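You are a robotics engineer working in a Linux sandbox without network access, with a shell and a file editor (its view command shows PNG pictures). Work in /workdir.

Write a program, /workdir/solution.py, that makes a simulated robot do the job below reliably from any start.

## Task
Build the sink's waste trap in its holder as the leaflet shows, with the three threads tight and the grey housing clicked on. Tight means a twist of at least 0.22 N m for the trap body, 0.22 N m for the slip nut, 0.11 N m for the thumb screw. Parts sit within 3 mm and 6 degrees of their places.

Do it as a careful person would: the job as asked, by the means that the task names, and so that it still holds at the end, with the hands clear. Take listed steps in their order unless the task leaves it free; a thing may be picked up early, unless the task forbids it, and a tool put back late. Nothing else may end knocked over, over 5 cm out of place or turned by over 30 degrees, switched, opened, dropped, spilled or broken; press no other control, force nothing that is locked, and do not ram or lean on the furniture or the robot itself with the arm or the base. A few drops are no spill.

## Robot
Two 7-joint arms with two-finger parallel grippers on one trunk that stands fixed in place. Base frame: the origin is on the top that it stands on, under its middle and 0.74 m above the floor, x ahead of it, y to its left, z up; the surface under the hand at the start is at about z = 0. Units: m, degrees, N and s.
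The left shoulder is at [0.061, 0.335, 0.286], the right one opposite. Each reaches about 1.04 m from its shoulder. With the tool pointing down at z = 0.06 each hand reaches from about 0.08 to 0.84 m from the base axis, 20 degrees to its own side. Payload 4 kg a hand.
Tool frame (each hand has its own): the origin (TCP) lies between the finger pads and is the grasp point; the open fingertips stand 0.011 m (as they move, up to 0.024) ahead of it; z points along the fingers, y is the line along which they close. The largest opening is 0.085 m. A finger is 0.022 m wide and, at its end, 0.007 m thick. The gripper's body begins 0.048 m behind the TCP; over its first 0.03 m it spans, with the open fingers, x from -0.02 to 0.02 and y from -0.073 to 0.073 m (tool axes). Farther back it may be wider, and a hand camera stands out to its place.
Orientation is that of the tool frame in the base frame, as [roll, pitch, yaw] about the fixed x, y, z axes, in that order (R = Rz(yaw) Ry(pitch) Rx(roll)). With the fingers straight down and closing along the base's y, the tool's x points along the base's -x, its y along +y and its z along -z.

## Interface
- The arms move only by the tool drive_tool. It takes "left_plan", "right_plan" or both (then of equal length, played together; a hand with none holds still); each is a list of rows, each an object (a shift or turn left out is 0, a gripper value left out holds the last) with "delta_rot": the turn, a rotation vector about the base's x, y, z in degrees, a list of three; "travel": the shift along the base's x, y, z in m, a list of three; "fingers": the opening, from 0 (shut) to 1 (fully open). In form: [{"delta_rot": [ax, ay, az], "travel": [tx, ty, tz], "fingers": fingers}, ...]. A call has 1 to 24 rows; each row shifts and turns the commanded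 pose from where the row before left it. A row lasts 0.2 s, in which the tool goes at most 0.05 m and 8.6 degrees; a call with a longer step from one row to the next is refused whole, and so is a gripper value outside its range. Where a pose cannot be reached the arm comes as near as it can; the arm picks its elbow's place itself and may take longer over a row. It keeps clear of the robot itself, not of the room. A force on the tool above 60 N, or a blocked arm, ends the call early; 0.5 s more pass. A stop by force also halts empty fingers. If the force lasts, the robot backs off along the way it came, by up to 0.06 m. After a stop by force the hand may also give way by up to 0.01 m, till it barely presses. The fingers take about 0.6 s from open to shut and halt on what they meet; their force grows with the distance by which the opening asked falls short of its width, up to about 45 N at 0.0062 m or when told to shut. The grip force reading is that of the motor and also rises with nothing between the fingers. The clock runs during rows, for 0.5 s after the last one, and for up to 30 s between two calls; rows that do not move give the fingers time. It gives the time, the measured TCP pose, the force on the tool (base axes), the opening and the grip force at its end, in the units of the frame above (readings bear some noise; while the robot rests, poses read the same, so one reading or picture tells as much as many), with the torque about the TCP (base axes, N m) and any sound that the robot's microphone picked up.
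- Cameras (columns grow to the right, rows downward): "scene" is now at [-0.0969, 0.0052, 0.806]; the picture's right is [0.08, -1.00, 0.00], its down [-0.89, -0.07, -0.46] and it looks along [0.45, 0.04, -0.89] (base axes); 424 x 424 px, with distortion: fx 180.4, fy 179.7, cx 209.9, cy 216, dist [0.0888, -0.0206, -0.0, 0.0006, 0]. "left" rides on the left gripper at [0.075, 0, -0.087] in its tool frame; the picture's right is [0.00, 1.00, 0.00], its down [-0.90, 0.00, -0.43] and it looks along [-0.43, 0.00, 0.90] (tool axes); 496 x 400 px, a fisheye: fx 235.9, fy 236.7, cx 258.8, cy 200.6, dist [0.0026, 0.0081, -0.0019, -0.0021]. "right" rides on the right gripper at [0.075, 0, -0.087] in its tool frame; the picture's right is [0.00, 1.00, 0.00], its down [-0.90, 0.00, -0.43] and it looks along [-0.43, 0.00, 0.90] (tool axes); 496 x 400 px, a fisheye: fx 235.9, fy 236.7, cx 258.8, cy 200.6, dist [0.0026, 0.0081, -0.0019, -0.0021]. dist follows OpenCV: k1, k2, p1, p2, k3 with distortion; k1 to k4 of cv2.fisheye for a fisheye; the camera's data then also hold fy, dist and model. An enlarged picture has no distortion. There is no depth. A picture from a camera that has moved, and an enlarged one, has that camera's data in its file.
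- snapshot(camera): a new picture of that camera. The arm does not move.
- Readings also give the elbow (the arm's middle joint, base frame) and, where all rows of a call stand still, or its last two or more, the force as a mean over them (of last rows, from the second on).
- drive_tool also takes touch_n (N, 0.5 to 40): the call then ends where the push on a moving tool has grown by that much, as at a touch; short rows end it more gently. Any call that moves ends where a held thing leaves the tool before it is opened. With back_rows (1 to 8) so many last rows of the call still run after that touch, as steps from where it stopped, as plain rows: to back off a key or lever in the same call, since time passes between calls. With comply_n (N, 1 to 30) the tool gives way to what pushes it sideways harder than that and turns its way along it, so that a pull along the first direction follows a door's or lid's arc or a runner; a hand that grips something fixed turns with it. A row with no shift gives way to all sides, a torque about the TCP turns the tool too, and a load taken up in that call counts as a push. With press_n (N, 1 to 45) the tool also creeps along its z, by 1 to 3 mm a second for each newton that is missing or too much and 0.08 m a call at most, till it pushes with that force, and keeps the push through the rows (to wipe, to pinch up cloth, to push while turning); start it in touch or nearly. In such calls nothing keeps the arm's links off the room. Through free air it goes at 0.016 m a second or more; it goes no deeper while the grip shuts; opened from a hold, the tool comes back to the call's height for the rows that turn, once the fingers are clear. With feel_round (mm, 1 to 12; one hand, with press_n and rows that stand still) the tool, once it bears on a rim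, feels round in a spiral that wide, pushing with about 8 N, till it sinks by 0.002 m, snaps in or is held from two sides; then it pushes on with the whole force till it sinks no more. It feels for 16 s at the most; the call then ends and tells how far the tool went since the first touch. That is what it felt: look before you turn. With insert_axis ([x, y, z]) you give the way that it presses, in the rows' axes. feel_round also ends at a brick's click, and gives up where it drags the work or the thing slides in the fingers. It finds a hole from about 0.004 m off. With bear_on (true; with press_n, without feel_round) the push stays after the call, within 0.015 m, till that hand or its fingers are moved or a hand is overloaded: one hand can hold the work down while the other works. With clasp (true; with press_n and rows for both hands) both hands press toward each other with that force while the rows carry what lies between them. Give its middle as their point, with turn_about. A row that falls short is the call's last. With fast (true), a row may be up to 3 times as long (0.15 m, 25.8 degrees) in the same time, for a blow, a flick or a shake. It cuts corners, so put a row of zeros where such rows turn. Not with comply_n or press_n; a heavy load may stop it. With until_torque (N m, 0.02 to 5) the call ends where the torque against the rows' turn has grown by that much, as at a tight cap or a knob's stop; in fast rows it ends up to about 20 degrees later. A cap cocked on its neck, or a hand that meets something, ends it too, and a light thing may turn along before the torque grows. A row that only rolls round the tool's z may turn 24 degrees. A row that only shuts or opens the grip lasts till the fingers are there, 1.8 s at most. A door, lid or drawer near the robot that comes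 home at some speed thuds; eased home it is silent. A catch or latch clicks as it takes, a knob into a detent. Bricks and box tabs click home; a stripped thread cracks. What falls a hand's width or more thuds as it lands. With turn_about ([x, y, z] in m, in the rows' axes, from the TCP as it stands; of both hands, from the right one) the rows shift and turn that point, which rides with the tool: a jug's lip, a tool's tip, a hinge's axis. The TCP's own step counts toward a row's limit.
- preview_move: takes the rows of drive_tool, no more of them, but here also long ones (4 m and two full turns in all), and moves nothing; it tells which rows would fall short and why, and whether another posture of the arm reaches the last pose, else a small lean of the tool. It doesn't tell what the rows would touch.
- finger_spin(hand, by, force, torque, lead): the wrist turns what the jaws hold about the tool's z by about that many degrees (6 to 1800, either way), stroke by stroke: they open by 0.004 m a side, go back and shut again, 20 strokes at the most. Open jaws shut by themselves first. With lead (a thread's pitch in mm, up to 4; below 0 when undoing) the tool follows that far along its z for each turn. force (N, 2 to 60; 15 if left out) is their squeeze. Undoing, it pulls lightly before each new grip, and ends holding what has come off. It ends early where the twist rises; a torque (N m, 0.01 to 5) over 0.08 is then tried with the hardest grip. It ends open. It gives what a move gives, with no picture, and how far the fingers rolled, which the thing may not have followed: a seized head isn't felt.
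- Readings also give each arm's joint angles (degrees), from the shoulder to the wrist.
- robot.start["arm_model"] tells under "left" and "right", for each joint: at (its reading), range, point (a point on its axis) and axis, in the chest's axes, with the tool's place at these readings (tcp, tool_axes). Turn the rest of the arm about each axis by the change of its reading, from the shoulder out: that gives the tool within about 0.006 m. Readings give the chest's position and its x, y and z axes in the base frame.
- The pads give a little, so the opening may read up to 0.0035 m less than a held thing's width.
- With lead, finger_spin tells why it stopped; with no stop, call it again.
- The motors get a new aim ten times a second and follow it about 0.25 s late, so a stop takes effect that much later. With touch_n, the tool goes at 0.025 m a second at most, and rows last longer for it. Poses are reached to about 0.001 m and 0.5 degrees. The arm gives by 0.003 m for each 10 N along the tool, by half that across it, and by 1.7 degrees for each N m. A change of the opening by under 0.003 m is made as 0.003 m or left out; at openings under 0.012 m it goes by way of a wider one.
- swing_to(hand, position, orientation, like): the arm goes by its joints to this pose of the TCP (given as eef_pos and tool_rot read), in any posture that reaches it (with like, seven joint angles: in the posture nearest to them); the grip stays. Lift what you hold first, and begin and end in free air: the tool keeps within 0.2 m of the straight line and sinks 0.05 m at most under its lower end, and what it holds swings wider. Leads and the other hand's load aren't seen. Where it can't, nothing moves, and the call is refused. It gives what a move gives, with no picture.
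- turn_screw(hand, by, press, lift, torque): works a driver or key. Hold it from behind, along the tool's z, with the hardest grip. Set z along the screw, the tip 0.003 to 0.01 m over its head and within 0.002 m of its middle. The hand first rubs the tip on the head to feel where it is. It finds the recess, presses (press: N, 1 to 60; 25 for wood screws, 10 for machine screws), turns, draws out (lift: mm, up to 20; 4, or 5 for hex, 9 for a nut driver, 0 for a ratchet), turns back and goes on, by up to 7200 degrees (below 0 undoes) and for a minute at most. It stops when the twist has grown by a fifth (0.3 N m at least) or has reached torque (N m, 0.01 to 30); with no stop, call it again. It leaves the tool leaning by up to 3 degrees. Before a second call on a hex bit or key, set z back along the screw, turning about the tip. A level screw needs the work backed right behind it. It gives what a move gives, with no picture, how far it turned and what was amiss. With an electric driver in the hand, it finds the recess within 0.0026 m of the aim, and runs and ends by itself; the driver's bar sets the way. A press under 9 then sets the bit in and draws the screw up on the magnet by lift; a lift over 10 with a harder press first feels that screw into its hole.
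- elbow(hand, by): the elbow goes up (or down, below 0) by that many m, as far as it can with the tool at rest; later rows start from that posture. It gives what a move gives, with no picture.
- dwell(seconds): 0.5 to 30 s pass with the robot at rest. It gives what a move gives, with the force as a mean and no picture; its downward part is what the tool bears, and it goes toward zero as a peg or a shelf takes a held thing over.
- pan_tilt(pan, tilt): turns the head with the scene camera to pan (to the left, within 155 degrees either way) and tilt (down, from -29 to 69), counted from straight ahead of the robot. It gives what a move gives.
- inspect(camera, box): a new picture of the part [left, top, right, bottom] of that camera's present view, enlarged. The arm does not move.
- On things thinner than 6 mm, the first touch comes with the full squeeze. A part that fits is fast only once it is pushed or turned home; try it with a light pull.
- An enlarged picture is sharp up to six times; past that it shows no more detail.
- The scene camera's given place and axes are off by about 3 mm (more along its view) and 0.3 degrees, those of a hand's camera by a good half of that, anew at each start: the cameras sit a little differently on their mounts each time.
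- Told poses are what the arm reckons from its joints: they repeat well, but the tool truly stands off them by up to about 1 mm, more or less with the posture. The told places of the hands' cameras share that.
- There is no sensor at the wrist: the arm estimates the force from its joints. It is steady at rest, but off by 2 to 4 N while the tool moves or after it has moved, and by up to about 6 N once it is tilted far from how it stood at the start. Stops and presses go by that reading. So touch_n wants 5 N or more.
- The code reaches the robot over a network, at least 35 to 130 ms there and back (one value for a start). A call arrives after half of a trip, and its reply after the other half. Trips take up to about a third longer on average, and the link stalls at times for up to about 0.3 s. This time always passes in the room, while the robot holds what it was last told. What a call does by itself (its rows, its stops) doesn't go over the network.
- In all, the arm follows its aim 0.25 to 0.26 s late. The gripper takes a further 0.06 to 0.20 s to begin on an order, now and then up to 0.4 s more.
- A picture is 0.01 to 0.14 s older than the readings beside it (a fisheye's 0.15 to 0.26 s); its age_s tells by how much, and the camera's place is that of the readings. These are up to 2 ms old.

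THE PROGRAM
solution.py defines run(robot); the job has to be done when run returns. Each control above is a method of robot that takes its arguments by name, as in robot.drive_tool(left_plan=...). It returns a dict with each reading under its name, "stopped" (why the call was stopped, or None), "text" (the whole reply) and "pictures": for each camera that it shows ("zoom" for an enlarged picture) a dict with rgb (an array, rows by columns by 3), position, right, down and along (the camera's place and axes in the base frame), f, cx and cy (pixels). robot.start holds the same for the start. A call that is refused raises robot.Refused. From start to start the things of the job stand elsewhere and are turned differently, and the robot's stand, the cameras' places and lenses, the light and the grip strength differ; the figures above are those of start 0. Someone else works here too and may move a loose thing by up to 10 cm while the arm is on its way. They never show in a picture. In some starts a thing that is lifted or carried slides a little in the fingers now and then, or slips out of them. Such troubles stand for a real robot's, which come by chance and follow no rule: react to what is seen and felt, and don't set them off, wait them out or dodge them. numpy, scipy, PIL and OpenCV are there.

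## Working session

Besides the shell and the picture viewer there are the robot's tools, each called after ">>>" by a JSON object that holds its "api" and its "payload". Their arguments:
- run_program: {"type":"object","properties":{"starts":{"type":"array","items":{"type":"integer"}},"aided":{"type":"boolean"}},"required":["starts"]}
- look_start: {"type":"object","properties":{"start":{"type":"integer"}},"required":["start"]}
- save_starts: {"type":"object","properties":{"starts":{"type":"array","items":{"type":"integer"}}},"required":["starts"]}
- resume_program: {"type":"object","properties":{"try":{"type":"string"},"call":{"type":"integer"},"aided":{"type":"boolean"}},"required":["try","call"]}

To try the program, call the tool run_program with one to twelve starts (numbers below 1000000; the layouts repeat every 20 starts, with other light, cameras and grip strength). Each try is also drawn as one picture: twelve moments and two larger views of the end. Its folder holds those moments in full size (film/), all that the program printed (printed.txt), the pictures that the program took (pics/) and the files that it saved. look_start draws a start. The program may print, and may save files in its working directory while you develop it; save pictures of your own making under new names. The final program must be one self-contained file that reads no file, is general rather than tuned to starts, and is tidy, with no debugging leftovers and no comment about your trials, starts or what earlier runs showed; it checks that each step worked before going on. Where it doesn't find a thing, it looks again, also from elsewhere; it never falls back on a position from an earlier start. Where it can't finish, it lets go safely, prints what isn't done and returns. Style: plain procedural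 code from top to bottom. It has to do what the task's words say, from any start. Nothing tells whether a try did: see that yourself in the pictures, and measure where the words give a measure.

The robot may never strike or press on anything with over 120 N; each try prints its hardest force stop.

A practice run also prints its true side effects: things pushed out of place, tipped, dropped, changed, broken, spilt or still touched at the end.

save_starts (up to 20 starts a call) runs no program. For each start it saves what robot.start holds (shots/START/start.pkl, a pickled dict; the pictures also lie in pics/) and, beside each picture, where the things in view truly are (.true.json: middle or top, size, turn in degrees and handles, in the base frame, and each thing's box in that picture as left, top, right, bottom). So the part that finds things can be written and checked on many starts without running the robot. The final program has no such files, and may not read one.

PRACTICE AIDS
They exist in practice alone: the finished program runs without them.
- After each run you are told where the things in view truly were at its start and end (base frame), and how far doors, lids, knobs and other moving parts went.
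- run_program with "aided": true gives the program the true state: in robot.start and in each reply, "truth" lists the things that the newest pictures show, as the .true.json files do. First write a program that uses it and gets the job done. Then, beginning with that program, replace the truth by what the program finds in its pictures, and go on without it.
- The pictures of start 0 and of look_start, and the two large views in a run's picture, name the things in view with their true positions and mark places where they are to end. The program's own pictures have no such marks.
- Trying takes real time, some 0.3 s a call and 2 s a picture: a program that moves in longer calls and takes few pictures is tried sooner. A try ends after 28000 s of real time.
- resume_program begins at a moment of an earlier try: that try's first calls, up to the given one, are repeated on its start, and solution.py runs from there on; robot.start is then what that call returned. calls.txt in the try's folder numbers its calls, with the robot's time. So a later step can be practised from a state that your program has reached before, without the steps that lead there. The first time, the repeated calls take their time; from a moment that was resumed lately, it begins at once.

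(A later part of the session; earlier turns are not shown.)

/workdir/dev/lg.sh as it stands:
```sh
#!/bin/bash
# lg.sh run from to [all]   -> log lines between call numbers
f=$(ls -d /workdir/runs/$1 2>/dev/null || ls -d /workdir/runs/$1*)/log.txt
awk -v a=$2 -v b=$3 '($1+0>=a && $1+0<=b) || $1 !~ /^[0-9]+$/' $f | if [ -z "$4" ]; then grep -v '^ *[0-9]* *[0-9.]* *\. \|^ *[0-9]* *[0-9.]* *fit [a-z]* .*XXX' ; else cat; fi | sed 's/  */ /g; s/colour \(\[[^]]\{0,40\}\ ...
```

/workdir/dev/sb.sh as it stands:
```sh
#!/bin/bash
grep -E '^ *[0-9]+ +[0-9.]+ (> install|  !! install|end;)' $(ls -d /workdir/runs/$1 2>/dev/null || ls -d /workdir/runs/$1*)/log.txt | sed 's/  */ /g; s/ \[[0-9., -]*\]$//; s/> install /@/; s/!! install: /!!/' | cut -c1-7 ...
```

```bash
cd /workdir/dev; W=230 ./lg.sh 048_start18 196 262 all
```

```text
 196 401.6 . swing_ r -> [157.5 -693.5 309.8] F[0.8 1.2 0.9] w8.0 j7 1
 197 406.1 . swing_ l -> [350.5 450.1 325.9] F[-1.3 1.3 -0.1] w74.5 j7 75
 198 410.6 . swing_ l -> [276.4 203.7 333.3] F[0. 1.9 0.1] w74.5 j7 150
 199 411.8 . drive_ l 3r -> [276.6 203.8 333.2] F[0. 1.8 0.1] w74.5 j7 150
 200 411.8 . snapsh - {'camera': 'left'}
 201 411.8 . inspec - {'camera': 'left', 'box': [149, 0, 369, 220]}
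 201 411.8 found seal [235.5 196.2 0.0] tilt 0.0 yaw 0
 201 411.8 missing []
 201 411.8 > study seal
 202 415.4 . swing_ l -> [310.1 196.4 152.9] F[-1.1 -0.5 0.8] w74.5 j7 152
 203 416.5 . drive_ l 3r -> [310.1 196.2 153.2] F[-1.1 -0.5 0.8] w74.5 j7 151
 204 416.5 . inspec - {'camera': 'left', 'box': [202, 39, 316, 154]}
 205 417.8 . swing_ l -> [229.9 195.8 152.7] F[0.1 0.6 0.5] w74.5 j7 141
 206 419.0 . drive_ l 3r -> [230.4 195.9 152.6] F[0.1 0.6 0.5] w74.5 j7 141
 207 419.0 . inspec - {'camera': 'left', 'box': [207, 118, 312, 223]}
 207 419.0 fit2 seal q=0.84 [235.5 196.6 7.4] tilt 13.8 yaw 1 | TRUE [236.0 197.0 8.0] tilt 14 yaw -86.0 z [-2.0 19.0] err [-0.7 0.0 1.3]
 207 419.0 > pick_up seal right lean 15 w 3.7 room 3.9
 208 421.8 . drive_ r 1r f=14.7 -> [157.7 -693.6 309.6] F[1.1 1.3 0.7] w14.8 j7 1 cpu 1.8
 209 426.1 . swing_ l -> [354.3 429.4 223.9] F[-0.5 0.1 -0.8] w74.5 j7 71
 210 430.4 . swing_ l -> [157.3 694.5 309.4] F[-1. 0.8 0.2] w74.5 j7 1
 211 434.6 . swing_ r -> [510.3 -348.4 268.7] F[1. 1.2 0.7] w14.8 j7 -43
 212 438.7 . swing_ r -> [219.0 170.7 220.0] F[2.2 0.4 0.9] w14.8 j7 -88
 213 440.2 . swing_ r -> [218.2 170.4 111.9] F[0.6 1.4 0.8] w14.8 j7 -94
 214 441.4 . drive_ r 3r -> [218.7 170.3 112.4] F[0.6 1.5 0.9] w14.8 j7 -94
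 214 441.4 > look_at right seal
 215 441.4 . inspec - {'camera': 'right', 'box': [183, 145, 280, 242]}
 215 441.4 fit1 seal q=0.81 [235.3 196.9 7.4] tilt 13.8 yaw 1 | TRUE [236.0 197.0 8.0] tilt 14 yaw -86.0 z [-2.0 19.0] err [-0.9 0.3 1.3]
 215 441.4 < look_at [235.3 196.9 7.4] tilt 13.8 yaw 1
 216 445.2 . drive_ r 15r {'touch_n': 10} -> [228.5 169.8 43.2] F[1.1 0.8 0. ] w14.8 j7 -95
 217 446.6 . drive_ r 4r -> [226.8 171.3 41.8] F[1.6 0.5 1.9] w14.8 j7 -96
 218 447.9 . drive_ r 4r -> [227.9 171.5 41.9] F[1.5 0.5 0.5] w14.8 j7 -96
 219 449.3 . drive_ r 4r -> [227.9 170.3 42.0] F[1.4 1.1 0.7] w14.8 j7 -95
 220 450.6 . drive_ r 4r -> [228.1 170.6 40.9] F[1.5 2.1 0.7] w14.8 j7 -96
 221 451.6 . drive_ r 2r {'touch_n': 7} -> [228.8 170.6 38.2] F[ 1.1 1.9 -0.3] w14.8 j7 -95
 222 452.5 . drive_ r 1r f=0.0 -> [228.6 171.0 38.3] F[ 1.3 1.4 -0.2] w0.0 j7 -95
 222 452.5 !! pick_up: the fingers did not get hold of the seal
 222 452.5 !! install: the fingers did not get hold of the seal
 222 452.5 > withdraw 
 223 454.0 . drive_ r 1r f=8.0 -> [228.6 171.0 38.3] F[ 1.5 1.5 -0.3] w8.0 j7 -95
 224 456.9 . drive_ r 12r {'touch_n': 15} -> [220.5 171.1 98.4] F[ 0.3 0.6 -0.7] w8.0 j7 -93
 224 456.9 > install seal
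 224 456.9 > look_where_left seal
 224 456.9 > search seal
 224 456.9 > look_down 
 225 458.6 . swing_ r -> [222.5 170.9 220.8] F[ 0.4 2.2 -0.2] w8.0 j7 -87
 226 462.8 . swing_ r -> [512.5 -349.9 269.1] F[0.4 2.4 0.9] w8.0 j7 -43
 227 466.9 . swing_ r -> [156.6 -694.1 309.4] F[ 1.2 0.4 -0.6] w8.0 j7 1
 228 471.5 . swing_ l -> [361.4 463.0 323.8] F[-1.5 1.3 0.4] w74.5 j7 76
 229 476.0 . swing_ l -> [310.0 199.6 332.7] F[0.6 1.4 0.2] w74.5 j7 153
 230 477.2 . drive_ l 3r -> [310.0 199.7 332.7] F[0.6 1.4 0.2] w74.5 j7 153
 231 477.2 . snapsh - {'camera': 'left'}
 232 477.2 . inspec - {'camera': 'left', 'box': [149, 0, 368, 220]}
 232 477.2 found seal [234.7 194.4 0.0] tilt 0.0 yaw 0
 232 477.2 missing []
 232 477.2 > study seal
 233 480.7 . swing_ l -> [310.2 194.0 153.4] F[-0.3 0.6 1.7] w74.5 j7 150
 234 481.9 . drive_ l 3r -> [310.1 194.0 153.3] F[-0.5 0.8 1.8] w74.5 j7 150
 235 481.9 . inspec - {'camera': 'left', 'box': [202, 39, 316, 153]}
 236 483.1 . swing_ l -> [230.0 194.2 152.9] F[-0.3 1.4 -0.6] w74.5 j7 140
 237 484.3 . drive_ l 3r -> [230.0 194.2 152.8] F[-0.3 1.4 -0.6] w74.5 j7 140
 238 484.3 . inspec - {'camera': 'left', 'box': [206, 118, 311, 223]}
 238 484.3 fit2 seal q=0.84 [235.4 194.6 4.5] tilt 9.4 yaw 1 | TRUE [236.0 194.0 7.0] tilt 10 yaw -86.0 z [-1.0 14.0] err [-0.7 0.9 -0.6]
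 238 484.3 > regrip seal
 238 484.3 > pick_up seal right lean 40 w 3.7 room 3.0
 239 487.3 . drive_ r 1r f=14.7 -> [157.1 -694.1 309.3] F[ 1.3 0.4 -0.8] w14.8 j7 1 cpu 2.0
 240 491.6 . swing_ l -> [354.8 428.4 223.4] F[-1.1 0.7 -0.4] w74.5 j7 71
 241 495.8 . swing_ l -> [157.2 694.2 309.3] F[-0.2 -0.4 -0.3] w74.5 j7 1
 242 503.2 . swing_ r -> [488.7 -483.6 428.3] F[ 0.4 0.9 -0.2] w14.8 j7 -72 cpu 3.0
 243 507.6 . swing_ r -> [457.8 -38.0 574.3] F[ 1.9 -0.2 -1.6] w14.8 j7 -145
 244 511.3 . swing_ r -> [183.7 181.1 220.3] F[ 2.5 0.5 -0.4] w14.8 j7 -125
 245 513.2 . swing_ r -> [184.1 180.6 98.8] F[ 2.5 -0.2 -0.3] w14.8 j7 -146
 246 514.4 . drive_ r 3r -> [184.1 180.7 99.2] F[ 2.5 -0.1 -0.1] w14.8 j7 -146
 246 514.4 > look_at right seal
 247 514.4 . inspec - {'camera': 'right', 'box': [184, 175, 278, 269]}
 247 514.4 fit1 seal q=0.84 [234.7 194.6 4.5] tilt 9.4 yaw 1 | TRUE [236.0 194.0 7.0] tilt 10 yaw -86.0 z [-1.0 14.0] err [-1.4 0.9 -0.6]
 247 514.4 < look_at [234.7 194.6 4.5] tilt 9.4 yaw 1
 248 518.0 . drive_ r 14r {'touch_n': 10} -> [209.5 173.7 34.7] F[0.9 0.6 0.1] w14.8 j7 -149
 249 519.4 . drive_ r 4r -> [209.3 173.6 34.6] F[1.1 1.7 0.9] w14.8 j7 -150
 250 520.7 . drive_ r 4r -> [209.3 173.7 33.8] F[2.3 0.7 0.5] w14.8 j7 -150
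 251 522.1 . drive_ r 4r -> [209.8 174.5 32.7] F[1.3 1.2 0.1] w14.8 j7 -150
 252 523.4 . drive_ r 4r -> [209.7 173.6 33.8] F[ 2.7 0.7 -1.2] w14.8 j7 -150
 253 524.6 . drive_ r 3r {'touch_n': 7} -> [211.0 173.8 29.7] F[ 1.3 0.4 -0.9] w14.8 j7 -150
 254 525.7 . drive_ r 1r f=0.0 -> [210.7 173.9 29.6] F[ 1.4 -0.3 -0.1] w2.7 j7 -150
 254 525.7 !! pick_up: the fingers did not get hold of the seal
 254 525.7 !! regrip: the fingers did not get hold of the seal
 254 525.7 !! install: the fingers did not get hold of the seal
 254 525.7 > withdraw 
 255 526.7 . drive_ r 1r f=10.7 -> [210.6 173.9 29.7] F[ 1.4 -0.4 -0.1] w10.6 j7 -150
 256 529.6 . drive_ r 12r {'touch_n': 15} -> [187.6 180.3 85.0] F[ 2.9 0.5 -1.3] w10.6 j7 -146
 256 529.6 > install seal
 256 529.6 > look_where_left seal
 256 529.6 > search seal
 256 529.6 > look_down 
 257 531.8 . swing_ r -> [187.2 183.7 220.5] F[ 2.1 1.4 -2. ] w10.6 j7 -125
 258 535.1 . swing_ r -> [237.3 -142.6 327.5] F[ 0.2 0.8 -0.1] w10.6 j7 -73
 259 538.7 . swing_ r -> [366.8 -403.1 314.5] F[0.6 1.9 0.2] w10.6 j7 -36
 260 542.3 . swing_ r -> [157.1 -693.9 308.9] F[2.1 2.4 1.4] w10.6 j7 1
 261 546.9 . swing_ l -> [361.8 461.0 324.1] F[-1.4 1.8 1.5] w74.5 j7 76
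 262 551.4 . swing_ l -> [309.8 196.0 333.3] F[-1.3 1. 1.1] w74.5 j7 153
```

```bash
cd /workdir/dev; W=230 ./lg.sh 049_start4 192 220 all; ./sb.sh 049_start4; ./sb.sh 048_start18
```

```text
 192 405.8 . swing_ l -> [298.0 -99.0 137.7] F[-0.6 0.2 -2.1] w8.0 j7 118
 193 406.9 . drive_ l 3r -> [297.9 -99.1 137.9] F[-0.8 0.1 -1.9] w8.0 j7 118
 193 406.9 > look_in_trap left seal
 194 406.9 . inspec - {'camera': 'left', 'box': [210, 152, 304, 246]}
 194 406.9 fit1 seal q=0.58 [294.9 -98.7 70.4] tilt 18.9 yaw -1 | TRUE [291.0 -97.0 70.0] tilt 32 yaw -94.0 z [49.0 92.0] err [3.8 -2.3 2.3]
 194 406.9 !! look_in_trap: the seal is not to be seen on the trap
 194 406.9 > study seal 
 195 411.6 . swing_ l -> [498.7 386.2 230.2] F[-0.6 -2.9 -0.7] w8.0 j7 59
 196 415.5 . swing_ l -> [157.3 694.1 309.7] F[ 0.7 0. -0.2] w8.0 j7 1
 197 419.8 . swing_ r -> [423.4 -457.9 267.1] F[-1.6 -1.7 0.5] w74.7 j7 72
 198 424.2 . swing_ r -> [372.9 -99.1 226.9] F[-0.6 -0.9 1.1] w74.7 j7 144
 199 425.3 . drive_ r 3r -> [373.1 -99.3 227.0] F[-0.6 -0.7 1.1] w74.7 j7 144
 200 425.3 . inspec - {'camera': 'right', 'box': [200, 37, 313, 150]}
 201 426.6 . swing_ r -> [292.9 -99.1 227.6] F[-0.5 -0.5 0.3] w74.7 j7 134
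 202 427.7 . drive_ r 3r -> [293.4 -99.2 227.3] F[-0.6 -0.6 0.6] w74.7 j7 135
 203 427.7 . inspec - {'camera': 'right', 'box': [205, 115, 309, 218]}
 203 427.7 fit2 seal q=0.81 [290.8 -96.4 68.6] tilt 31.6 yaw 6 | TRUE [291.0 -97.0 70.0] tilt 32 yaw -94.0 z [49.0 92.0] err [-1.1 1.0 0.3]
 203 427.7 > pick_up seal right lean 32 w 3.7 room 25.0
 204 431.8 . drive_ r 1r f=14.7 -> [293.4 -99.2 227.4] F[-0.5 -0.8 0.2] w14.5 j7 135 cpu 2.8
 205 437.7 . swing_ r -> [313.2 -100.9 180.6] F[-2.7 -1.4 0.4] w14.0 j7 33
 206 438.9 . drive_ r 3r -> [313.3 -100.9 180.6] F[-2.6 -1.5 0.4] w14.0 j7 33
 206 438.9 > look_at right seal
 207 438.9 . inspec - {'camera': 'right', 'box': [187, 132, 279, 224]}
 207 438.9 fit1 seal q=0.81 [290.8 -96.7 68.6] tilt 31.6 yaw 6 | TRUE [291.0 -97.0 70.0] tilt 32 yaw -94.0 z [49.0 92.0] err [-1.1 0.7 0.3]
 207 438.9 < look_at [290.8 -96.7 68.6] tilt 31.6 yaw 6
 208 442.5 . drive_ r 14r {'touch_n': 10} -> [313.4 -101.0 110.7] F[-2.3 -0.7 1.9] w14.0 j7 33
 209 443.8 . drive_ r 4r -> [313.3 -101.0 109.7] F[-2.2 -0.6 1.7] w14.0 j7 34
 210 444.8 . drive_ r 2r {'touch_n': 7} -> [313.1 -101.0 106.3] F[-1.9 -1.8 0.9] w14.0 j7 33
 211 445.9 . drive_ r 1r f=0.0 -> [313.0 -101.0 106.2] F[-2.1 -2. 0.5] w0.0 j7 33
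 211 445.9 !! pick_up: the fingers did not get hold of the seal
 211 445.9 !! install: the fingers did not get hold of the seal
 211 445.9 > withdraw 
 212 446.9 . drive_ r 1r f=8.0 -> [313.0 -101.0 106.1] F[-2. -1.9 0.1] w8.0 j7 33
 213 450.0 . drive_ r 13r {'touch_n': 15} -> [313.1 -100.8 166.2] F[-1.3 -0.8 -1.9] w8.0 j7 33
 213 450.0 > install seal
 213 450.0 > look_where_left seal
 213 450.0 > stand_over_trap seal
 214 455.9 . swing_ r -> [298.6 -99.9 138.2] F[-0.5 -1.6 0.8] w8.0 j7 135
 215 457.1 . drive_ r 3r -> [298.6 -99.8 138.3] F[-0.8 -1.9 0.8] w8.0 j7 135
 215 457.1 > look_in_trap right seal
 216 457.1 . inspec - {'camera': 'right', 'box': [210, 148, 302, 241]}
 216 457.1 fit1 seal q=0.69 [298.0 -100.0 58.9] tilt 8.2 yaw 0 | TRUE [293.0 -98.0 72.0] tilt 19 yaw -84.0 z [57.0 86.0] err [4.9 -1.7 -11.1]
 216 457.1 < look_in_trap [298.0 -100.0 58.9] tilt 8.2 yaw 0
 216 457.1 > install tube
 216 457.1 > pick_up tube left lean 0 w 32.0 room 25.0
 217 459.3 . drive_ l 1r f=50.0 -> [157.7 693.9 309.6] F[-1.1 -1.4 -0.4] w50.5 j7 1
 218 463.4 . swing_ r -> [412.3 -430.3 217.8] F[-1.8 -0.4 -1.1] w8.0 j7 69
 219 467.6 . swing_ r -> [157.3 -694.2 309.5] F[ 1. 0.5 -1.3] w8.0 j7 2
 220 468.7 . swing_ l -> [156.4 693.8 340.2] F[ 2.3 0.2 -2. ] w50.5 j7 1
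191@seal;211 !!the fingers did not get hold of the seal;213@seal;216@tube;235 !!injected drop;237@tube;270 !!no hand can get at the tube;272@tube;292 !!the tube is not where it was seen;294@tube;310 !!the tube is not where it was seen;312@tube;329 !!the tube is not where it was seen;331@tube;350 !!the tube is not where it was seen;352@tube;368 !!the tube is not where it was seen;370@tube;386 !!the tube is not where it was seen;390 end; real 248 cpu 113;
193@seal;222 !!the fingers did not get hold of the seal;224@seal;254 !!the fingers did not get hold of the seal;256@seal;271 !!no hand can get at the seal;273@seal;283 !!no hand can get at the seal;285@seal;295 !!no hand can get at the seal;297@seal;336 !!the fingers did not get hold of the seal;338@seal;368 !!the fingers did not get hold of the seal;370@seal;398 !!the fingers did not get hold of the seal;403 end; real 171 cpu 44;
```

```bash
cd /workdir/dev; W=200 ./lg.sh 048_start18 262 403 | head -70; ls ../runs/048_start18/*.jpg | head -40; cat mont.py | head -20
```

```text
 265 552.6 found seal [224.9 198.7 0.0] tilt 0.0 yaw 0
 265 552.6 missing []
 265 552.6 > study seal
 271 559.8 fit2 seal q=0.87 [225.3 198.6 6.8] tilt 13.1 yaw 2 | TRUE [225.0 198.0 8.0] tilt 13 yaw -59.0 z [-3.0 19.0] err [-0.1 0.7 0.7]
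 271 559.8 > regrip seal
 271 559.8 !! regrip: no hand can get at the seal 
 271 559.8 !! install: no hand can get at the seal 
 271 559.8 > withdraw 
 273 565.4 > install seal
 273 565.4 > look_where_left seal
 273 565.4 > search seal
 273 565.4 > look_down 
 277 568.5 found seal [222.3 193.5 10.4] tilt 22.0 yaw 0
 277 568.5 missing []
 277 568.5 > study seal
 283 576.1 fit2 seal q=0.86 [225.3 198.5 7.1] tilt 13.0 yaw 2 | TRUE [225.0 198.0 8.0] tilt 13 yaw -59.0 z [-3.0 19.0] err [-0.1 0.7 1.0]
 283 576.1 > regrip seal
 283 576.1 !! regrip: no hand can get at the seal 
 283 576.1 !! install: no hand can get at the seal 
 283 576.1 > withdraw 
 285 581.9 > install seal
 285 581.9 > look_where_left seal
 285 581.9 > search seal
 285 581.9 > look_down 
 289 585.0 found seal [222.6 193.5 10.4] tilt 22.0 yaw 0
 289 585.0 missing []
 289 585.0 > study seal
 295 592.5 fit2 seal q=0.84 [225.4 198.6 6.7] tilt 12.8 yaw 0 | TRUE [225.0 198.0 8.0] tilt 13 yaw -59.0 z [-3.0 19.0] err [0.0 0.7 0.6]
 295 592.5 > regrip seal
 295 592.5 !! regrip: no hand can get at the seal 
 295 592.5 !! install: no hand can get at the seal 
 295 592.5 > withdraw 
 297 598.1 > install seal
 297 598.1 > look_where_left seal
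 297 598.1 > search seal
 297 598.1 > look_down 
 301 601.2 missing ['seal']
 301 601.2 > survey 
 313 613.8 found seal [219.5 196.9 10.4] tilt 22.0 yaw -0
 313 613.8 found screw [546.0 -173.1 10.1] tilt 90.0 yaw 83
 313 613.8 missing []
 313 613.8 > study seal
 320 637.3 fit2 seal q=0.84 [225.5 198.5 6.4] tilt 12.6 yaw 1 | TRUE [225.0 198.0 8.0] tilt 13 yaw -59.0 z [-3.0 19.0] err [0.1 0.7 0.3]
 320 637.3 > pick_up seal right lean 13 w 3.7 room 25.0
 327 660.2 > look_at right seal
 328 660.2 fit1 seal q=0.82 [225.2 198.9 6.4] tilt 12.6 yaw 1 | TRUE [225.0 198.0 8.0] tilt 13 yaw -59.0 z [-3.0 19.0] err [-0.3 1.0 0.3]
 328 660.2 < look_at [225.2 198.9 6.4] tilt 12.6 yaw 1
 336 673.0 !! pick_up: the fingers did not get hold of the seal
 336 673.0 !! install: the fingers did not get hold of the seal
 336 673.0 > withdraw 
 338 677.4 > install seal
 338 677.4 > look_where_left seal
 338 677.4 > search seal
 338 677.4 > look_down 
 346 698.1 found seal [223.8 194.7 10.4] tilt 22.0 yaw -0
 346 698.1 missing []
 346 698.1 > study seal
 352 705.8 fit2 seal q=0.85 [226.4 198.2 3.0] tilt 6.5 yaw -0 | TRUE [227.0 198.0 5.0] tilt 6 yaw -61.0 z [-1.0 11.0] err [-0.8 0.3 -0.1]
 352 705.8 > pick_up seal right lean 7 w 3.7 room 19.3
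 359 728.6 > look_at right seal
 360 728.6 fit1 seal q=0.81 [226.0 198.4 3.0] tilt 6.5 yaw -0 | TRUE [227.0 198.0 5.0] tilt 6 yaw -61.0 z [-1.0 11.0] err [-1.2 0.5 -0.1]
 360 728.6 < look_at [226.0 198.4 3.0] tilt 6.5 yaw -0
 368 741.5 !! pick_up: the fingers did not get hold of the seal
 368 741.5 !! install: the fingers did not get hold of the seal
 368 741.5 > withdraw 
 370 745.6 > install seal
 370 745.6 > look_where_left seal
 370 745.6 > search seal
 370 745.6 > look_down 
 378 766.4 found seal [226.4 191.0 0.0] tilt 0.0 yaw 0
../runs/048_start18/v0207_seal.jpg
../runs/048_start18/v0207_seal_b.jpg
../runs/048_start18/v0215_seal.jpg
../runs/048_start18/v0238_seal.jpg
../runs/048_start18/v0238_seal_b.jpg
../runs/048_start18/v0247_seal.jpg
../runs/048_start18/v0271_seal.jpg
../runs/048_start18/v0271_seal_b.jpg
../runs/048_start18/v0283_seal.jpg
../runs/048_start18/v0283_seal_b.jpg
../runs/048_start18/v0295_seal.jpg
../runs/048_start18/v0295_seal_b.jpg
../runs/048_start18/v0320_seal.jpg
../runs/048_start18/v0320_seal_b.jpg
../runs/048_start18/v0328_seal.jpg
../runs/048_start18/v0352_seal.jpg
../runs/048_start18/v0352_seal_b.jpg
../runs/048_start18/v0360_seal.jpg
../runs/048_start18/v0384_seal.jpg
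../runs/048_start18/v0384_seal_b.jpg
../runs/048_start18/v0392_seal.jpg
import sys,cv2,numpy as np
# mont.py out cols size files...
out,cols,sz=sys.argv[1],int(sys.argv[2]),int(sys.argv[3]); ims=[]
for f in sys.argv[4:]:
    im=cv2.imread(f); h,w=im.shape[:2]; s=sz/max(h,w); im=cv2.resize(im,(int(w*s),int(h*s)),interpolation=cv2.INTER_AREA if s<1 else cv2.INTER_CUBIC)
    cv2.putText(im,'/'.join(f.split('/')[-2:])[-28:-4],(2,12),0,0.42,(0,255,255),1); ims.append(im)
H=max(i.shape[0] for i in ims);W=max(i.shape[1] for i in ims)
rows=-(-len(ims)//cols); M=np.zeros((rows*H,cols*W,3),np.uint8)
for k,i in enumerate(ims): M[k//cols*H:k//cols*H+i.shape[0],k%cols*W:k%cols*W+i.shape[1]]=i
cv2.imwrite(out,M)
```

```bash
cd /workdir/dev; R=../runs/048_start18; python3 mont.py /tmp/m.png 4 330 $R/v0207_seal.jpg $R/v0215_seal.jpg $R/v0271_seal.jpg $R/v0271_seal_b.jpg $R/v0328_seal.jpg $R/v0360_seal.jpg $R/v0384_seal.jpg $R/v0392_seal.jpg; W=200 ./lg.sh 048_start18 326 337 all;  W=200 ./lg.sh 048_start18 358 369 all; W=200 ./lg.sh 048_start18 384 399 all
```

```text
 326 659.1 . swing_ r -> [251.4 199.1 110.2] F[1.2 1.8 2.2] w14.8 j7 18
 327 660.2 . drive_ r 3r -> [251.4 199.1 110.2] F[1.9 2. 1.4] w14.8 j7 18
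 327 660.2 > look_at right seal
 328 660.2 . inspec - {'camera': 'right', 'box': [182, 132, 281, 231]}
 328 660.2 fit1 seal q=0.82 [225.2 198.9 6.4] tilt 12.6 yaw 1 | TRUE [225.0 198.0 8.0] tilt 13 yaw -59.0 z [-3.0 19.0] err [-0.3 1.0 0.3]
 328 660.2 < look_at [225.2 198.9 6.4] tilt 12.6 yaw 1
 329 663.9 . drive_ r 14r {'touch_n': 10} -> [251.5 198.8 40.4] F[0.5 0.9 1.3] w14.8 j7 19
 330 665.3 . drive_ r 4r -> [251.8 198.6 40.2] F[ 1.5 -0.5 3.3] w14.8 j7 19
 331 666.6 . drive_ r 4r -> [250.7 199.5 39.2] F[ 0. 1.1 -0.7] w14.8 j7 19
 332 668.0 . drive_ r 4r -> [252.1 199.6 39.3] F[0.2 1.7 1.8] w14.8 j7 19
 333 669.3 . drive_ r 4r -> [250.9 199.7 39.4] F[0.3 2.7 0.7] w14.8 j7 19
 334 670.6 . drive_ r 4r -> [250.9 198.7 39.5] F[1.3 1.6 0.2] w14.8 j7 19
 335 671.9 . drive_ r 3r {'touch_n': 7} -> [251.8 200.3 38.0] F[1.6 1.3 6.2] w14.8 j7 19
 336 673.0 . drive_ r 1r f=0.0 -> [251.8 199.1 34.8] F[1.4 1.4 0.3] w0.0 j7 19
 336 673.0 !! pick_up: the fingers did not get hold of the seal
 336 673.0 !! install: the fingers did not get hold of the seal
 336 673.0 > withdraw 
 337 674.5 . drive_ r 1r f=8.0 -> [251.8 199.2 34.8] F[1.3 1.5 0.3] w8.0 j7 19
 358 727.5 . swing_ r -> [252.2 205.5 103.7] F[0. 1.7 0.6] w14.8 j7 35
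 359 728.6 . drive_ r 3r -> [252.1 205.7 104.1] F[0. 1.8 0.6] w14.8 j7 35
 359 728.6 > look_at right seal
 360 728.6 . inspec - {'camera': 'right', 'box': [179, 133, 279, 233]}
 360 728.6 fit1 seal q=0.81 [226.0 198.4 3.0] tilt 6.5 yaw -0 | TRUE [227.0 198.0 5.0] tilt 6 yaw -61.0 z [-1.0 11.0] err [-1.2 0.5 -0.1]
 360 728.6 < look_at [226.0 198.4 3.0] tilt 6.5 yaw -0
 361 732.5 . drive_ r 15r {'touch_n': 10} -> [252.2 205.1 32.8] F[1.8 1.3 0.4] w14.8 j7 34
 362 733.8 . drive_ r 4r -> [251.1 205.4 33.4] F[1.4 1.2 0.5] w14.8 j7 34
 363 735.2 . drive_ r 4r -> [252.1 205.3 33.3] F[1.7 0.7 1. ] w14.8 j7 35
 364 736.5 . drive_ r 4r -> [252.2 205.3 33.3] F[1.8 1.2 0.1] w14.8 j7 34
 365 737.9 . drive_ r 4r -> [251.4 206.3 32.2] F[0.4 1. 0.2] w14.8 j7 35
 366 739.2 . drive_ r 4r -> [251.2 205.3 33.0] F[0.8 1.2 0.9] w14.8 j7 35
 367 740.4 . drive_ r 3r {'touch_n': 7} -> [251.7 205.9 31.4] F[2.3 2.3 3.8] w14.8 j7 34
 368 741.5 . drive_ r 1r f=0.0 -> [251.9 205.9 28.6] F[1.3 1.9 0. ] w0.0 j7 34
 368 741.5 !! pick_up: the fingers did not get hold of the seal
 368 741.5 !! install: the fingers did not get hold of the seal
 368 741.5 > withdraw 
 369 742.5 . drive_ r 1r f=8.0 -> [251.9 205.8 28.5] F[1.2 1.9 0. ] w8.0 j7 34
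 384 773.7 . inspec - {'camera': 'left', 'box': [206, 118, 311, 223]}
 384 773.7 fit2 seal q=0.87 [227.0 191.1 1.7] tilt 3.2 yaw 0 | TRUE [227.0 191.0 4.0] tilt 3 yaw -51.0 z [0.0 8.0] err [-0.1 0.2 -0.3]
 384 773.7 > pick_up seal right lean 12 w 3.7 room 13.9
 385 777.3 . drive_ r 1r f=14.7 -> [157.7 -694.1 309.0] F[ 1.6 0.7 -1.1] w14.8 j7 1 cpu 2.2
 386 781.6 . swing_ l -> [354.5 421.9 223.2] F[-0.4 -0.6 1. ] w74.5 j7 69
 387 785.8 . swing_ l -> [157.5 694.2 309.3] F[-0.5 -0.3 0.8] w74.5 j7 2
 388 790.0 . swing_ r -> [544.0 -346.7 326.3] F[0.2 1. 1.2] w14.8 j7 17
 389 793.9 . swing_ r -> [248.2 213.3 319.8] F[ 0.8 0.6 -0.2] w14.8 j7 34
 390 795.5 . swing_ r -> [248.7 213.1 100.5] F[0.8 1. 0.8] w14.8 j7 28
 391 796.6 . drive_ r 3r -> [249.0 213.2 101.1] F[1.2 1.1 0.4] w14.8 j7 28
 391 796.6 > look_at right seal
 392 796.6 . inspec - {'camera': 'right', 'box': [176, 118, 279, 221]}
 392 796.6 fit1 seal q=0.84 [226.4 191.4 1.7] tilt 3.2 yaw 0 | TRUE [227.0 191.0 4.0] tilt 3 yaw -51.0 z [0.0 8.0] err [-0.6 0.5 -0.3]
 392 796.6 < look_at [226.4 191.4 1.7] tilt 3.2 yaw 0
 393 800.3 . drive_ r 14r {'touch_n': 10} -> [250.0 204.6 30.7] F[-0.3 0.8 1. ] w14.8 j7 27
 394 801.6 . drive_ r 4r -> [250.7 205.4 30.9] F[0.6 1.5 0.5] w14.8 j7 26
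 395 803.0 . drive_ r 4r -> [250.7 205.5 31.1] F[1.7 2.4 0.5] w14.8 j7 27
 396 804.3 . drive_ r 4r -> [250.5 204.7 30.3] F[1.8 0.7 0.9] w14.8 j7 27
 397 805.3 . drive_ r 2r {'touch_n': 7} -> [250.7 205.5 29.4] F[1.3 1.7 4.8] w14.8 j7 27
 398 806.4 . drive_ r 1r f=0.0 -> [250.8 206.0 29.2] F[0.2 1.9 4.4] w0.0 j7 26
 398 806.4 !! pick_up: the fingers did not get hold of the seal
 398 806.4 !! install: the fingers did not get hold of the seal
 398 806.4 > withdraw 
 399 807.8 . drive_ r 1r f=8.0 -> [250.7 205.9 29.2] F[1.9 1.3 0.1] w8.0 j7 26
```

View /tmp/m.png

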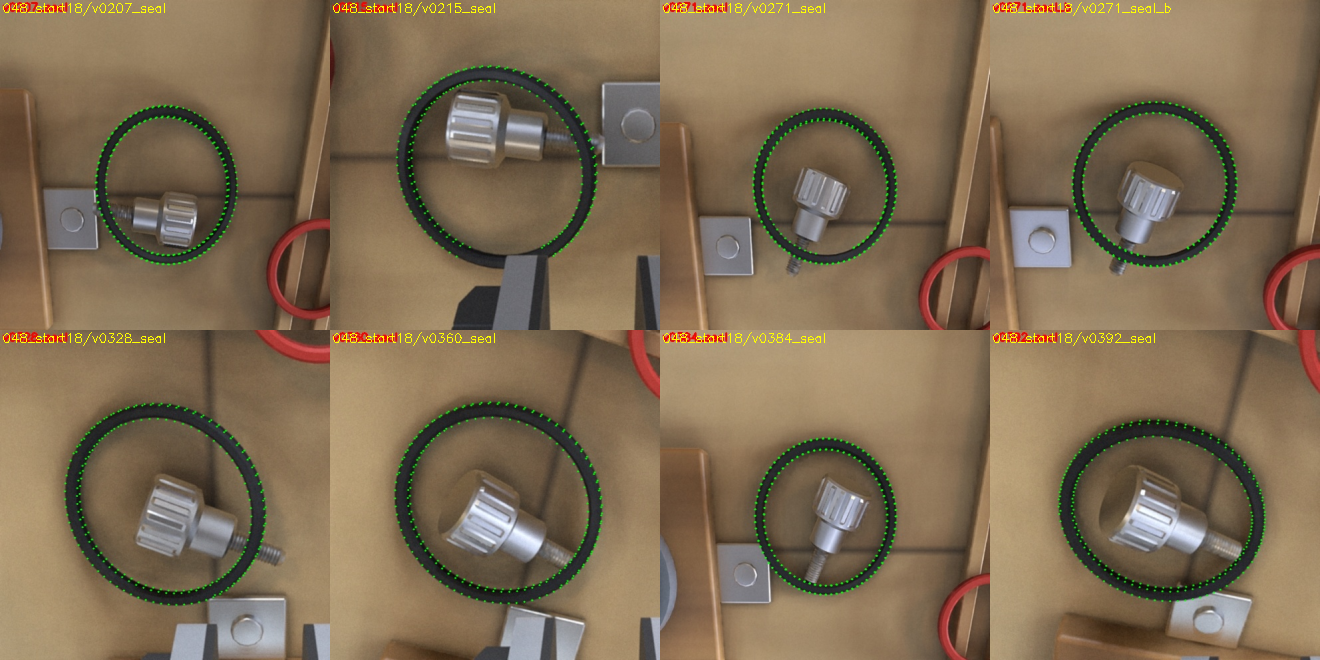

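```bash
cd /workdir/runs; grep -h -A3 "> look_in_trap .* \(seal\|washer\|gasket\)" 0[34]*/log.txt | grep "fit" | sed 's/^ *[0-9]* *[0-9.]* *//' | awk '{print $2,$3,$6,$8,"true",$15,$17}' | sort | awk '{printf "%s | ", $0; if (NR%3==0) print ""}' | sed 's/\]//g' | head -60
```

```text
gasket q=0.80 218.7 3.1 true 221.0 3 | gasket q=0.81 213.9 1.9 true 219.0 0 | gasket q=0.81 217.5 0.0 true 219.0 0 | 
gasket q=0.83 217.2 0.2 true 219.0 0 | gasket q=0.83 217.8 2.2 true 220.0 2 | gasket q=0.83 218.5 3.0 true 221.0 3 | 
gasket q=0.84 214.9 5.5 true 220.0 2 | gasket q=0.84 216.5 2.4 true 219.0 0 | gasket q=0.84 216.9 0.2 true 219.0 0 | 
gasket q=0.84 217.3 0.0 true 219.0 0 | gasket q=0.84 217.4 0.2 true 219.0 0 | gasket q=0.84 217.4 0.3 true 219.0 0 | 
gasket q=0.84 218.6 2.2 true 221.0 2 | gasket q=0.85 209.4 9.5 true 219.0 0 | gasket q=0.85 217.1 0.1 true 219.0 0 | 
gasket q=0.85 218.4 2.0 true 220.0 2 | gasket q=0.85 218.5 2.3 true 221.0 2 | gasket q=0.86 214.0 4.9 true 219.0 0 | 
gasket q=0.87 217.2 0.1 true 219.0 0 | gasket q=0.87 217.2 0.6 true 219.0 0 | gasket q=0.87 217.6 0.1 true 219.0 0 | 
seal q=0.00 54.9 1.2 true 10.0 17 | seal q=0.00 55.0 1.3 true 10.0 17 | seal q=0.00 55.2 1.0 true 10.0 17 | 
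seal q=0.00 55.2 1.0 true 10.0 17 | seal q=0.00 55.3 1.2 true 10.0 17 | seal q=0.00 55.3 1.3 true 10.0 17 | 
seal q=0.00 55.4 0.9 true 10.0 17 | seal q=0.57 52.8 0.0 true 67.0 17 | seal q=0.58 70.4 18.9 true 70.0 32 | 
seal q=0.59 54.7 0.0 true 67.0 17 | seal q=0.63 58.6 0.0 true 67.0 17 | seal q=0.69 58.9 8.2 true 72.0 19 | 
seal q=0.78 57.8 0.0 true 59.0 0 | seal q=0.80 57.5 0.0 true 59.0 0 | seal q=0.81 57.8 0.0 true 59.0 0 | 
seal q=0.83 57.6 4.9 true 59.0 0 | seal q=0.84 54.9 22.4 true 70.0 32 | seal q=0.84 56.3 5.7 true 59.0 0 | 
seal q=0.84 57.2 5.1 true 59.0 0 | seal q=0.84 57.3 7.5 true 59.0 0 | seal q=0.84 57.6 5.5 true 59.0 0 | 
seal q=0.84 57.6 5.9 true 59.0 0 | seal q=0.84 57.8 1.0 true 59.0 0 | seal q=0.85 57.5 2.7 true 59.0 0 | 
seal q=0.85 57.9 0.0 true 59.0 0 | seal q=0.86 56.3 6.7 true 59.0 0 | seal q=0.86 57.2 6.0 true 59.0 0 | 
seal q=0.86 57.6 5.3 true 59.0 0 | seal q=0.86 57.6 8.4 true 59.0 0 | seal q=0.86 65.9 15.9 true 67.0 17 | 
seal q=0.86 68.4 23.5 true 70.0 32 | seal q=0.87 56.8 6.2 true 59.0 0 | seal q=0.87 57.0 5.5 true 59.0 180 | 
seal q=0.87 57.1 4.6 true 59.0 0 | seal q=0.87 57.1 6.1 true 59.0 0 | seal q=0.87 57.2 4.4 true 59.0 0 | 
seal q=0.88 56.9 4.5 true 59.0 0 | seal q=0.88 57.0 6.3 true 59.0 0 | seal q=0.88 65.5 15.2 true 67.0 17 | 
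seal q=0.89 52.5 11.5 true 68.0 17 | washer q=0.50 188.4 0.0 true 190.0 18 | washer q=0.53 170.1 0.0 true 189.0 18 | 
washer q=0.55 190.0 0.0 true 190.0 18 | washer q=0.57 171.0 0.0 true 190.0 18 | washer q=0.58 171.2 0.0 true 189.0 18 | 
washer q=0.58 179.5 0.0 true 189.0 18 | washer q=0.60 173.0 0.0 true 189.0 18 | washer q=0.61 173.1 0.0 true 190.0 18 | 
washer q=0.61 177.8 0.0 true 189.0 13 | washer q=0.63 185.6 0.0 true 189.0 13 | washer q=0.70 183.9 0.0 true 189.0 13 | 
washer q=0.74 144.7 2.6 true 146.0 0 | washer q=0.78 143.2 11.4 true 146.0 0 | washer q=0.78 145.6 7.6 true 146.0 0 | 
washer q=0.78 186.1 12.3 true 190.0 17 | washer q=0.79 143.7 0.0 true 146.0 0 | washer q=0.79 144.3 12.7 true 146.0 0 | 
washer q=0.79 187.0 16.1 true 190.0 17 | washer q=0.80 145.9 4.0 true 146.0 0 | washer q=0.81 173.7 8.6 true 177.0 10 | 
washer q=0.82 185.9 17.2 true 189.0 18 | washer q=0.83 144.2 4.4 true 146.0 0 | washer q=0.84 143.6 3.1 true 146.0 0 | 
washer q=0.84 143.7 0.0 true 146.0 0 | washer q=0.84 143.7 3.7 true 146.0 0 | washer q=0.84 143.8 3.3 true 146.0 0 | 
washer q=0.84 144.5 5.8 true 146.0 0 | washer q=0.84 146.9 10.3 true 146.0 0 | washer q=0.85 143.7 3.9 true 146.0 0 | 
washer q=0.85 162.5 11.3 true 167.0 15 | washer q=0.85 186.8 14.3 true 189.0 14 | washer q=0.85 186.8 21.7 true 190.0 23 | 
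washer q=0.85 187.5 22.1 true 190.0 23 | washer q=0.86 143.4 9.1 true 146.0 0 | washer q=0.86 144.1 3.3 true 146.0 0 | 
washer q=0.86 145.7 3.1 true 146.0 0 | washer q=0.86 185.5 20.8 true 189.0 18 | washer q=0.87 143.3 13.6 true 146.0 0 | 
washer q=0.87 143.6 4.1 true 146.0 0 | washer q=0.88 186.0 14.4 true 189.0 14 | washer q=0.88 186.6 23.9 true 189.0 24 | 
washer q=0.88 186.8 23.6 true 189.0 24 | washer q=0.89 187.6 27.7 true 190.0 28 | washer q=0.89 187.6 28.0 true 190.0 28 | 
```

```bash
cd /workdir/dev; cat lib.py; cat ed.py; cat lg.sh sb.sh; W=220 ./lg.sh 049_start4 235 300
```

```text
import sys, glob, pickle, os, time
os.chdir('/tmp')
src = ''.join(open(f).read() for f in sorted(glob.glob('/workdir/dev/p[0-9].py')))
exec(compile(src, 'prog', 'exec'))
np.set_printoptions(precision=4, suppress=True, linewidth=200)
_l = open('/workdir/dev/log.py').read()
exec(_l[_l.index('TN = '):_l.index('L = {')]); L = {}
exec(_l[_l.index('def mm('):_l.index('def tr(')]); exec(_l[_l.index('def restore('):_l.index('_run = run')])
def rundir(k): return glob.glob(f'/workdir/runs/{k}*')[0]
def load_job(k, n=0):
    fs = sorted(glob.glob(rundir(k) + '/job_*.pkl')); f = [f for f in fs if int(os.path.basename(f)[4:8]) <= n] or fs[:1]
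    return restore(f[-1])
def load_view(f):
    v = pickle.load(open(f, 'rb')); v['rgb'] = cv2.imdecode(v.pop('png'), 1)[:, :, ::-1].astype(np.float32)
    v['tones'] = tones(cv2.GaussianBlur(v['rgb'], (0, 0), 1.0)) - v['table']; return v
def overlay(view, items, scale=1):
    im = cv2.resize(np.ascontiguousarray(view['rgb'][:, :, ::-1]).astype(np.uint8), None, fx=scale, fy=scale, interpolation=cv2.INTER_CUBIC)
    for name, pose, others, boxes in items:
        p, w = visible_edges(view, name, pose, others, 2 * MM)
        for u in (project(view, apply(pose, p)) + .5) * scale - .5: cv2.circle(im, tuple(int(round(x * 8)) for x in u), 6, (0, 255, 0), -1, cv2.LINE_AA, 3)
    return im
import json
def load_pic(k, tag, camera):
    f = glob.glob(rundir(k) + f'/pics/{tag}_*.json')[0]
    p = json.load(open(f)); p['rgb'] = cv2.imread(f[:-4] + 'png')[:, :, ::-1]
    return view_of(p, camera)
def sub(f, a, b, n=1):
    s = open('/workdir/dev/' + f).read()
    assert s.count(a) >= 1, (f, a[:60])
    assert n == 0 or s.count(a) == n, (f, a[:60], s.count(a))
    open('/workdir/dev/' + f, 'w').write(s.replace(a, b))
def cut(f, start, end, new):
    s = open('/workdir/dev/' + f).read()
    assert s.count(start) == 1, (f, start, s.count(start))
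    i = s.index(start); k = s.index(end, i + len(start)) if end else len(s)
    open('/workdir/dev/' + f, 'w').write(s[:i] + new + s[k:])
#!/bin/bash
# lg.sh run from to [all]   -> log lines between call numbers
f=$(ls -d /workdir/runs/$1 2>/dev/null || ls -d /workdir/runs/$1*)/log.txt
awk -v a=$2 -v b=$3 '($1+0>=a && $1+0<=b) || $1 !~ /^[0-9]+$/' $f | if [ -z "$4" ]; then grep -v '^ *[0-9]* *[0-9.]* *\. \|^ *[0-9]* *[0-9.]* *fit [a-z]* .*XXX' ; else cat; fi | sed 's/  */ /g; s/colour \(\[[^]]\{0,40\}\).*/col \1/' | sed "s/ col \[.*//; s/ \[[0-9.]*, [0-9., -]*\]*$//; s/stopped in row \([0-9]*\) ([a-z ]*): /r\1 /" | cut -c1-${W:-190}
#!/bin/bash
grep -E '^ *[0-9]+ +[0-9.]+ (> install|  !! install|end;)' $(ls -d /workdir/runs/$1 2>/dev/null || ls -d /workdir/runs/$1*)/log.txt | sed 's/  */ /g; s/ \[[0-9., -]*\]$//; s/> install /@/; s/!! install: /!!/' | cut -c1-70 | awk '{$2=""; printf "%s;", $0} END {print ""}' | sed 's/  */ /g; s/ @/@/g'
 235 493.7 !! line_up: injected drop 
 235 493.7 !! set_in: injected drop 
 235 493.7 !! install: injected drop 
 235 493.7 > withdraw 
 237 497.6 > install tube
 237 497.6 > look_where_left tube
 237 497.6 > stand_over_trap tube
 239 500.2 > look_in_trap left tube
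 240 500.2 fit1 tube q=0.09 [296.9 -96.1 80.4] tilt 0.0 yaw 0 | TRUE [280.0 -185.0 18.0] tilt 90 yaw 118.0 z [-16.0 53.0] err [16.9 88.9 92.4]
 240 500.2 !! look_in_trap: the tube is not to be seen on the trap 
 240 500.2 > study tube 
 249 520.9 fit2 tube q=0.52 [290.7 -76.1 59.2] tilt 81.3 yaw -90 | TRUE [280.0 -185.0 18.0] tilt 90 yaw 118.0 z [-16.0 53.0] err [10.7 79.2 45.8]
 249 520.9 fit2 tube q=0.52 [290.6 -76.1 59.4] tilt 81.3 yaw -120 | TRUE [280.0 -185.0 18.0] tilt 90 yaw 118.0 z [-16.0 53.0] err [10.6 79.2 45.9]
 249 520.9 fit2 tube q=0.64 [301.5 -81.5 24.3] tilt 81.2 yaw -31 | TRUE [280.0 -185.0 18.0] tilt 90 yaw 118.0 z [-16.0 53.0] err [21.4 73.9 10.9]
 249 520.9 fit2 tube q=0.64 [300.9 -81.6 23.7] tilt 81.2 yaw -18 | TRUE [280.0 -185.0 18.0] tilt 90 yaw 118.0 z [-16.0 53.0] err [20.8 73.8 10.3]
 249 520.9 > regrip tube
 249 520.9 > pick_up body right lean 65 w 40.3 room 16.4
 252 541.6 > look_at right body
 253 541.6 fit1 body q=0.62 [388.8 -140.2 28.4] tilt 90.1 yaw 158 | TRUE [390.0 -95.0 26.0] tilt 90 yaw 158.0 z [-8.0 60.0] err [14.0 -7.1 2.3]
 253 541.6 < look_at [388.8 -140.2 28.4] tilt 90.1 yaw 158 
 259 552.3 > put_down right
 265 568.1 held body q=0.78 [290.7 329.9 40.8] tilt 0.7 yaw 118 moved [0.4 -0.0 0.6] | TRUE [284.0 344.0 82.0] tilt 0 yaw 118.0 z [41.0 123.0] err [6.2 -14.0 -0.2]
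 267 573.2 > let_go right
 269 577.1 > look_at right body
 270 577.1 fit1 body q=0.73 [290.2 330.7 -0.0] tilt 0.0 yaw 118 | TRUE [284.0 345.0 41.0] tilt 0 yaw 117.0 z [0.0 82.0] err [6.2 -14.3 -0.0]
 270 577.1 < look_at [290.2 330.7 -0.0] tilt 0.0 yaw 118 
 270 577.1 > regrip tube
 270 577.1 !! regrip: no hand can get at the tube 
 270 577.1 !! install: no hand can get at the tube 
 270 577.1 > withdraw 
 272 581.6 > install tube
 272 581.6 > look_where_left tube
 272 581.6 > stand_over_trap tube
 276 599.3 > look_in_trap right tube
 277 599.3 fit1 tube q=0.00 [287.8 -97.9 58.0] tilt 0.0 yaw 0 | TRUE [280.0 -185.0 18.0] tilt 90 yaw 118.0 z [-16.0 53.0] err [7.8 87.1 70.0]
 277 599.3 !! look_in_trap: the tube is not to be seen on the trap 
 277 599.3 > study tube 
 283 605.0 fit2 tube q=0.54 [290.7 -76.8 54.5] tilt 81.3 yaw -90 | TRUE [280.0 -185.0 18.0] tilt 90 yaw 118.0 z [-16.0 53.0] err [10.7 78.6 41.0]
 283 605.0 fit2 tube q=0.56 [292.9 -77.9 47.4] tilt 81.3 yaw -39 | TRUE [280.0 -185.0 18.0] tilt 90 yaw 118.0 z [-16.0 53.0] err [13.0 77.5 33.9]
 283 605.0 fit2 tube q=0.56 [292.9 -77.9 47.3] tilt 81.3 yaw -42 | TRUE [280.0 -185.0 18.0] tilt 90 yaw 118.0 z [-16.0 53.0] err [13.0 77.5 33.8]
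 283 605.0 fit2 tube q=0.56 [290.4 -78.3 44.3] tilt 81.3 yaw -13 | TRUE [280.0 -185.0 18.0] tilt 90 yaw 118.0 z [-16.0 53.0] err [10.5 77.0 30.8]
 283 605.0 > regrip tube
 283 605.0 > pick_up tube left lean 56 w 32.0 room 3.6
 291 637.6 > look_at left tube
 292 637.6 fit1 tube q=0.19 [279.0 -81.4 47.3] tilt 81.3 yaw -10 | TRUE [280.0 -185.0 18.0] tilt 90 yaw 118.0 z [-16.0 53.0] err [14.6 78.4 33.8]
 292 637.6 !! look_at: the tube is not where it was seen 
 292 637.6 !! pick_up: the tube is not where it was seen 
 292 637.6 !! regrip: the tube is not where it was seen 
 292 637.6 !! install: the tube is not where it was seen 
 292 637.6 > withdraw 
 294 642.1 > install tube
 294 642.1 > look_where_left tube
 294 642.1 > stand_over_trap tube
 296 648.9 > look_in_trap left tube
 297 648.9 fit1 tube q=0.11 [296.0 -102.6 55.7] tilt 0.0 yaw 0 | TRUE [280.0 -185.0 18.0] tilt 90 yaw 118.0 z [-16.0 53.0] err [16.0 82.4 67.7]
 297 648.9 !! look_in_trap: the tube is not to be seen on the trap 
 297 648.9 > study tube 
```

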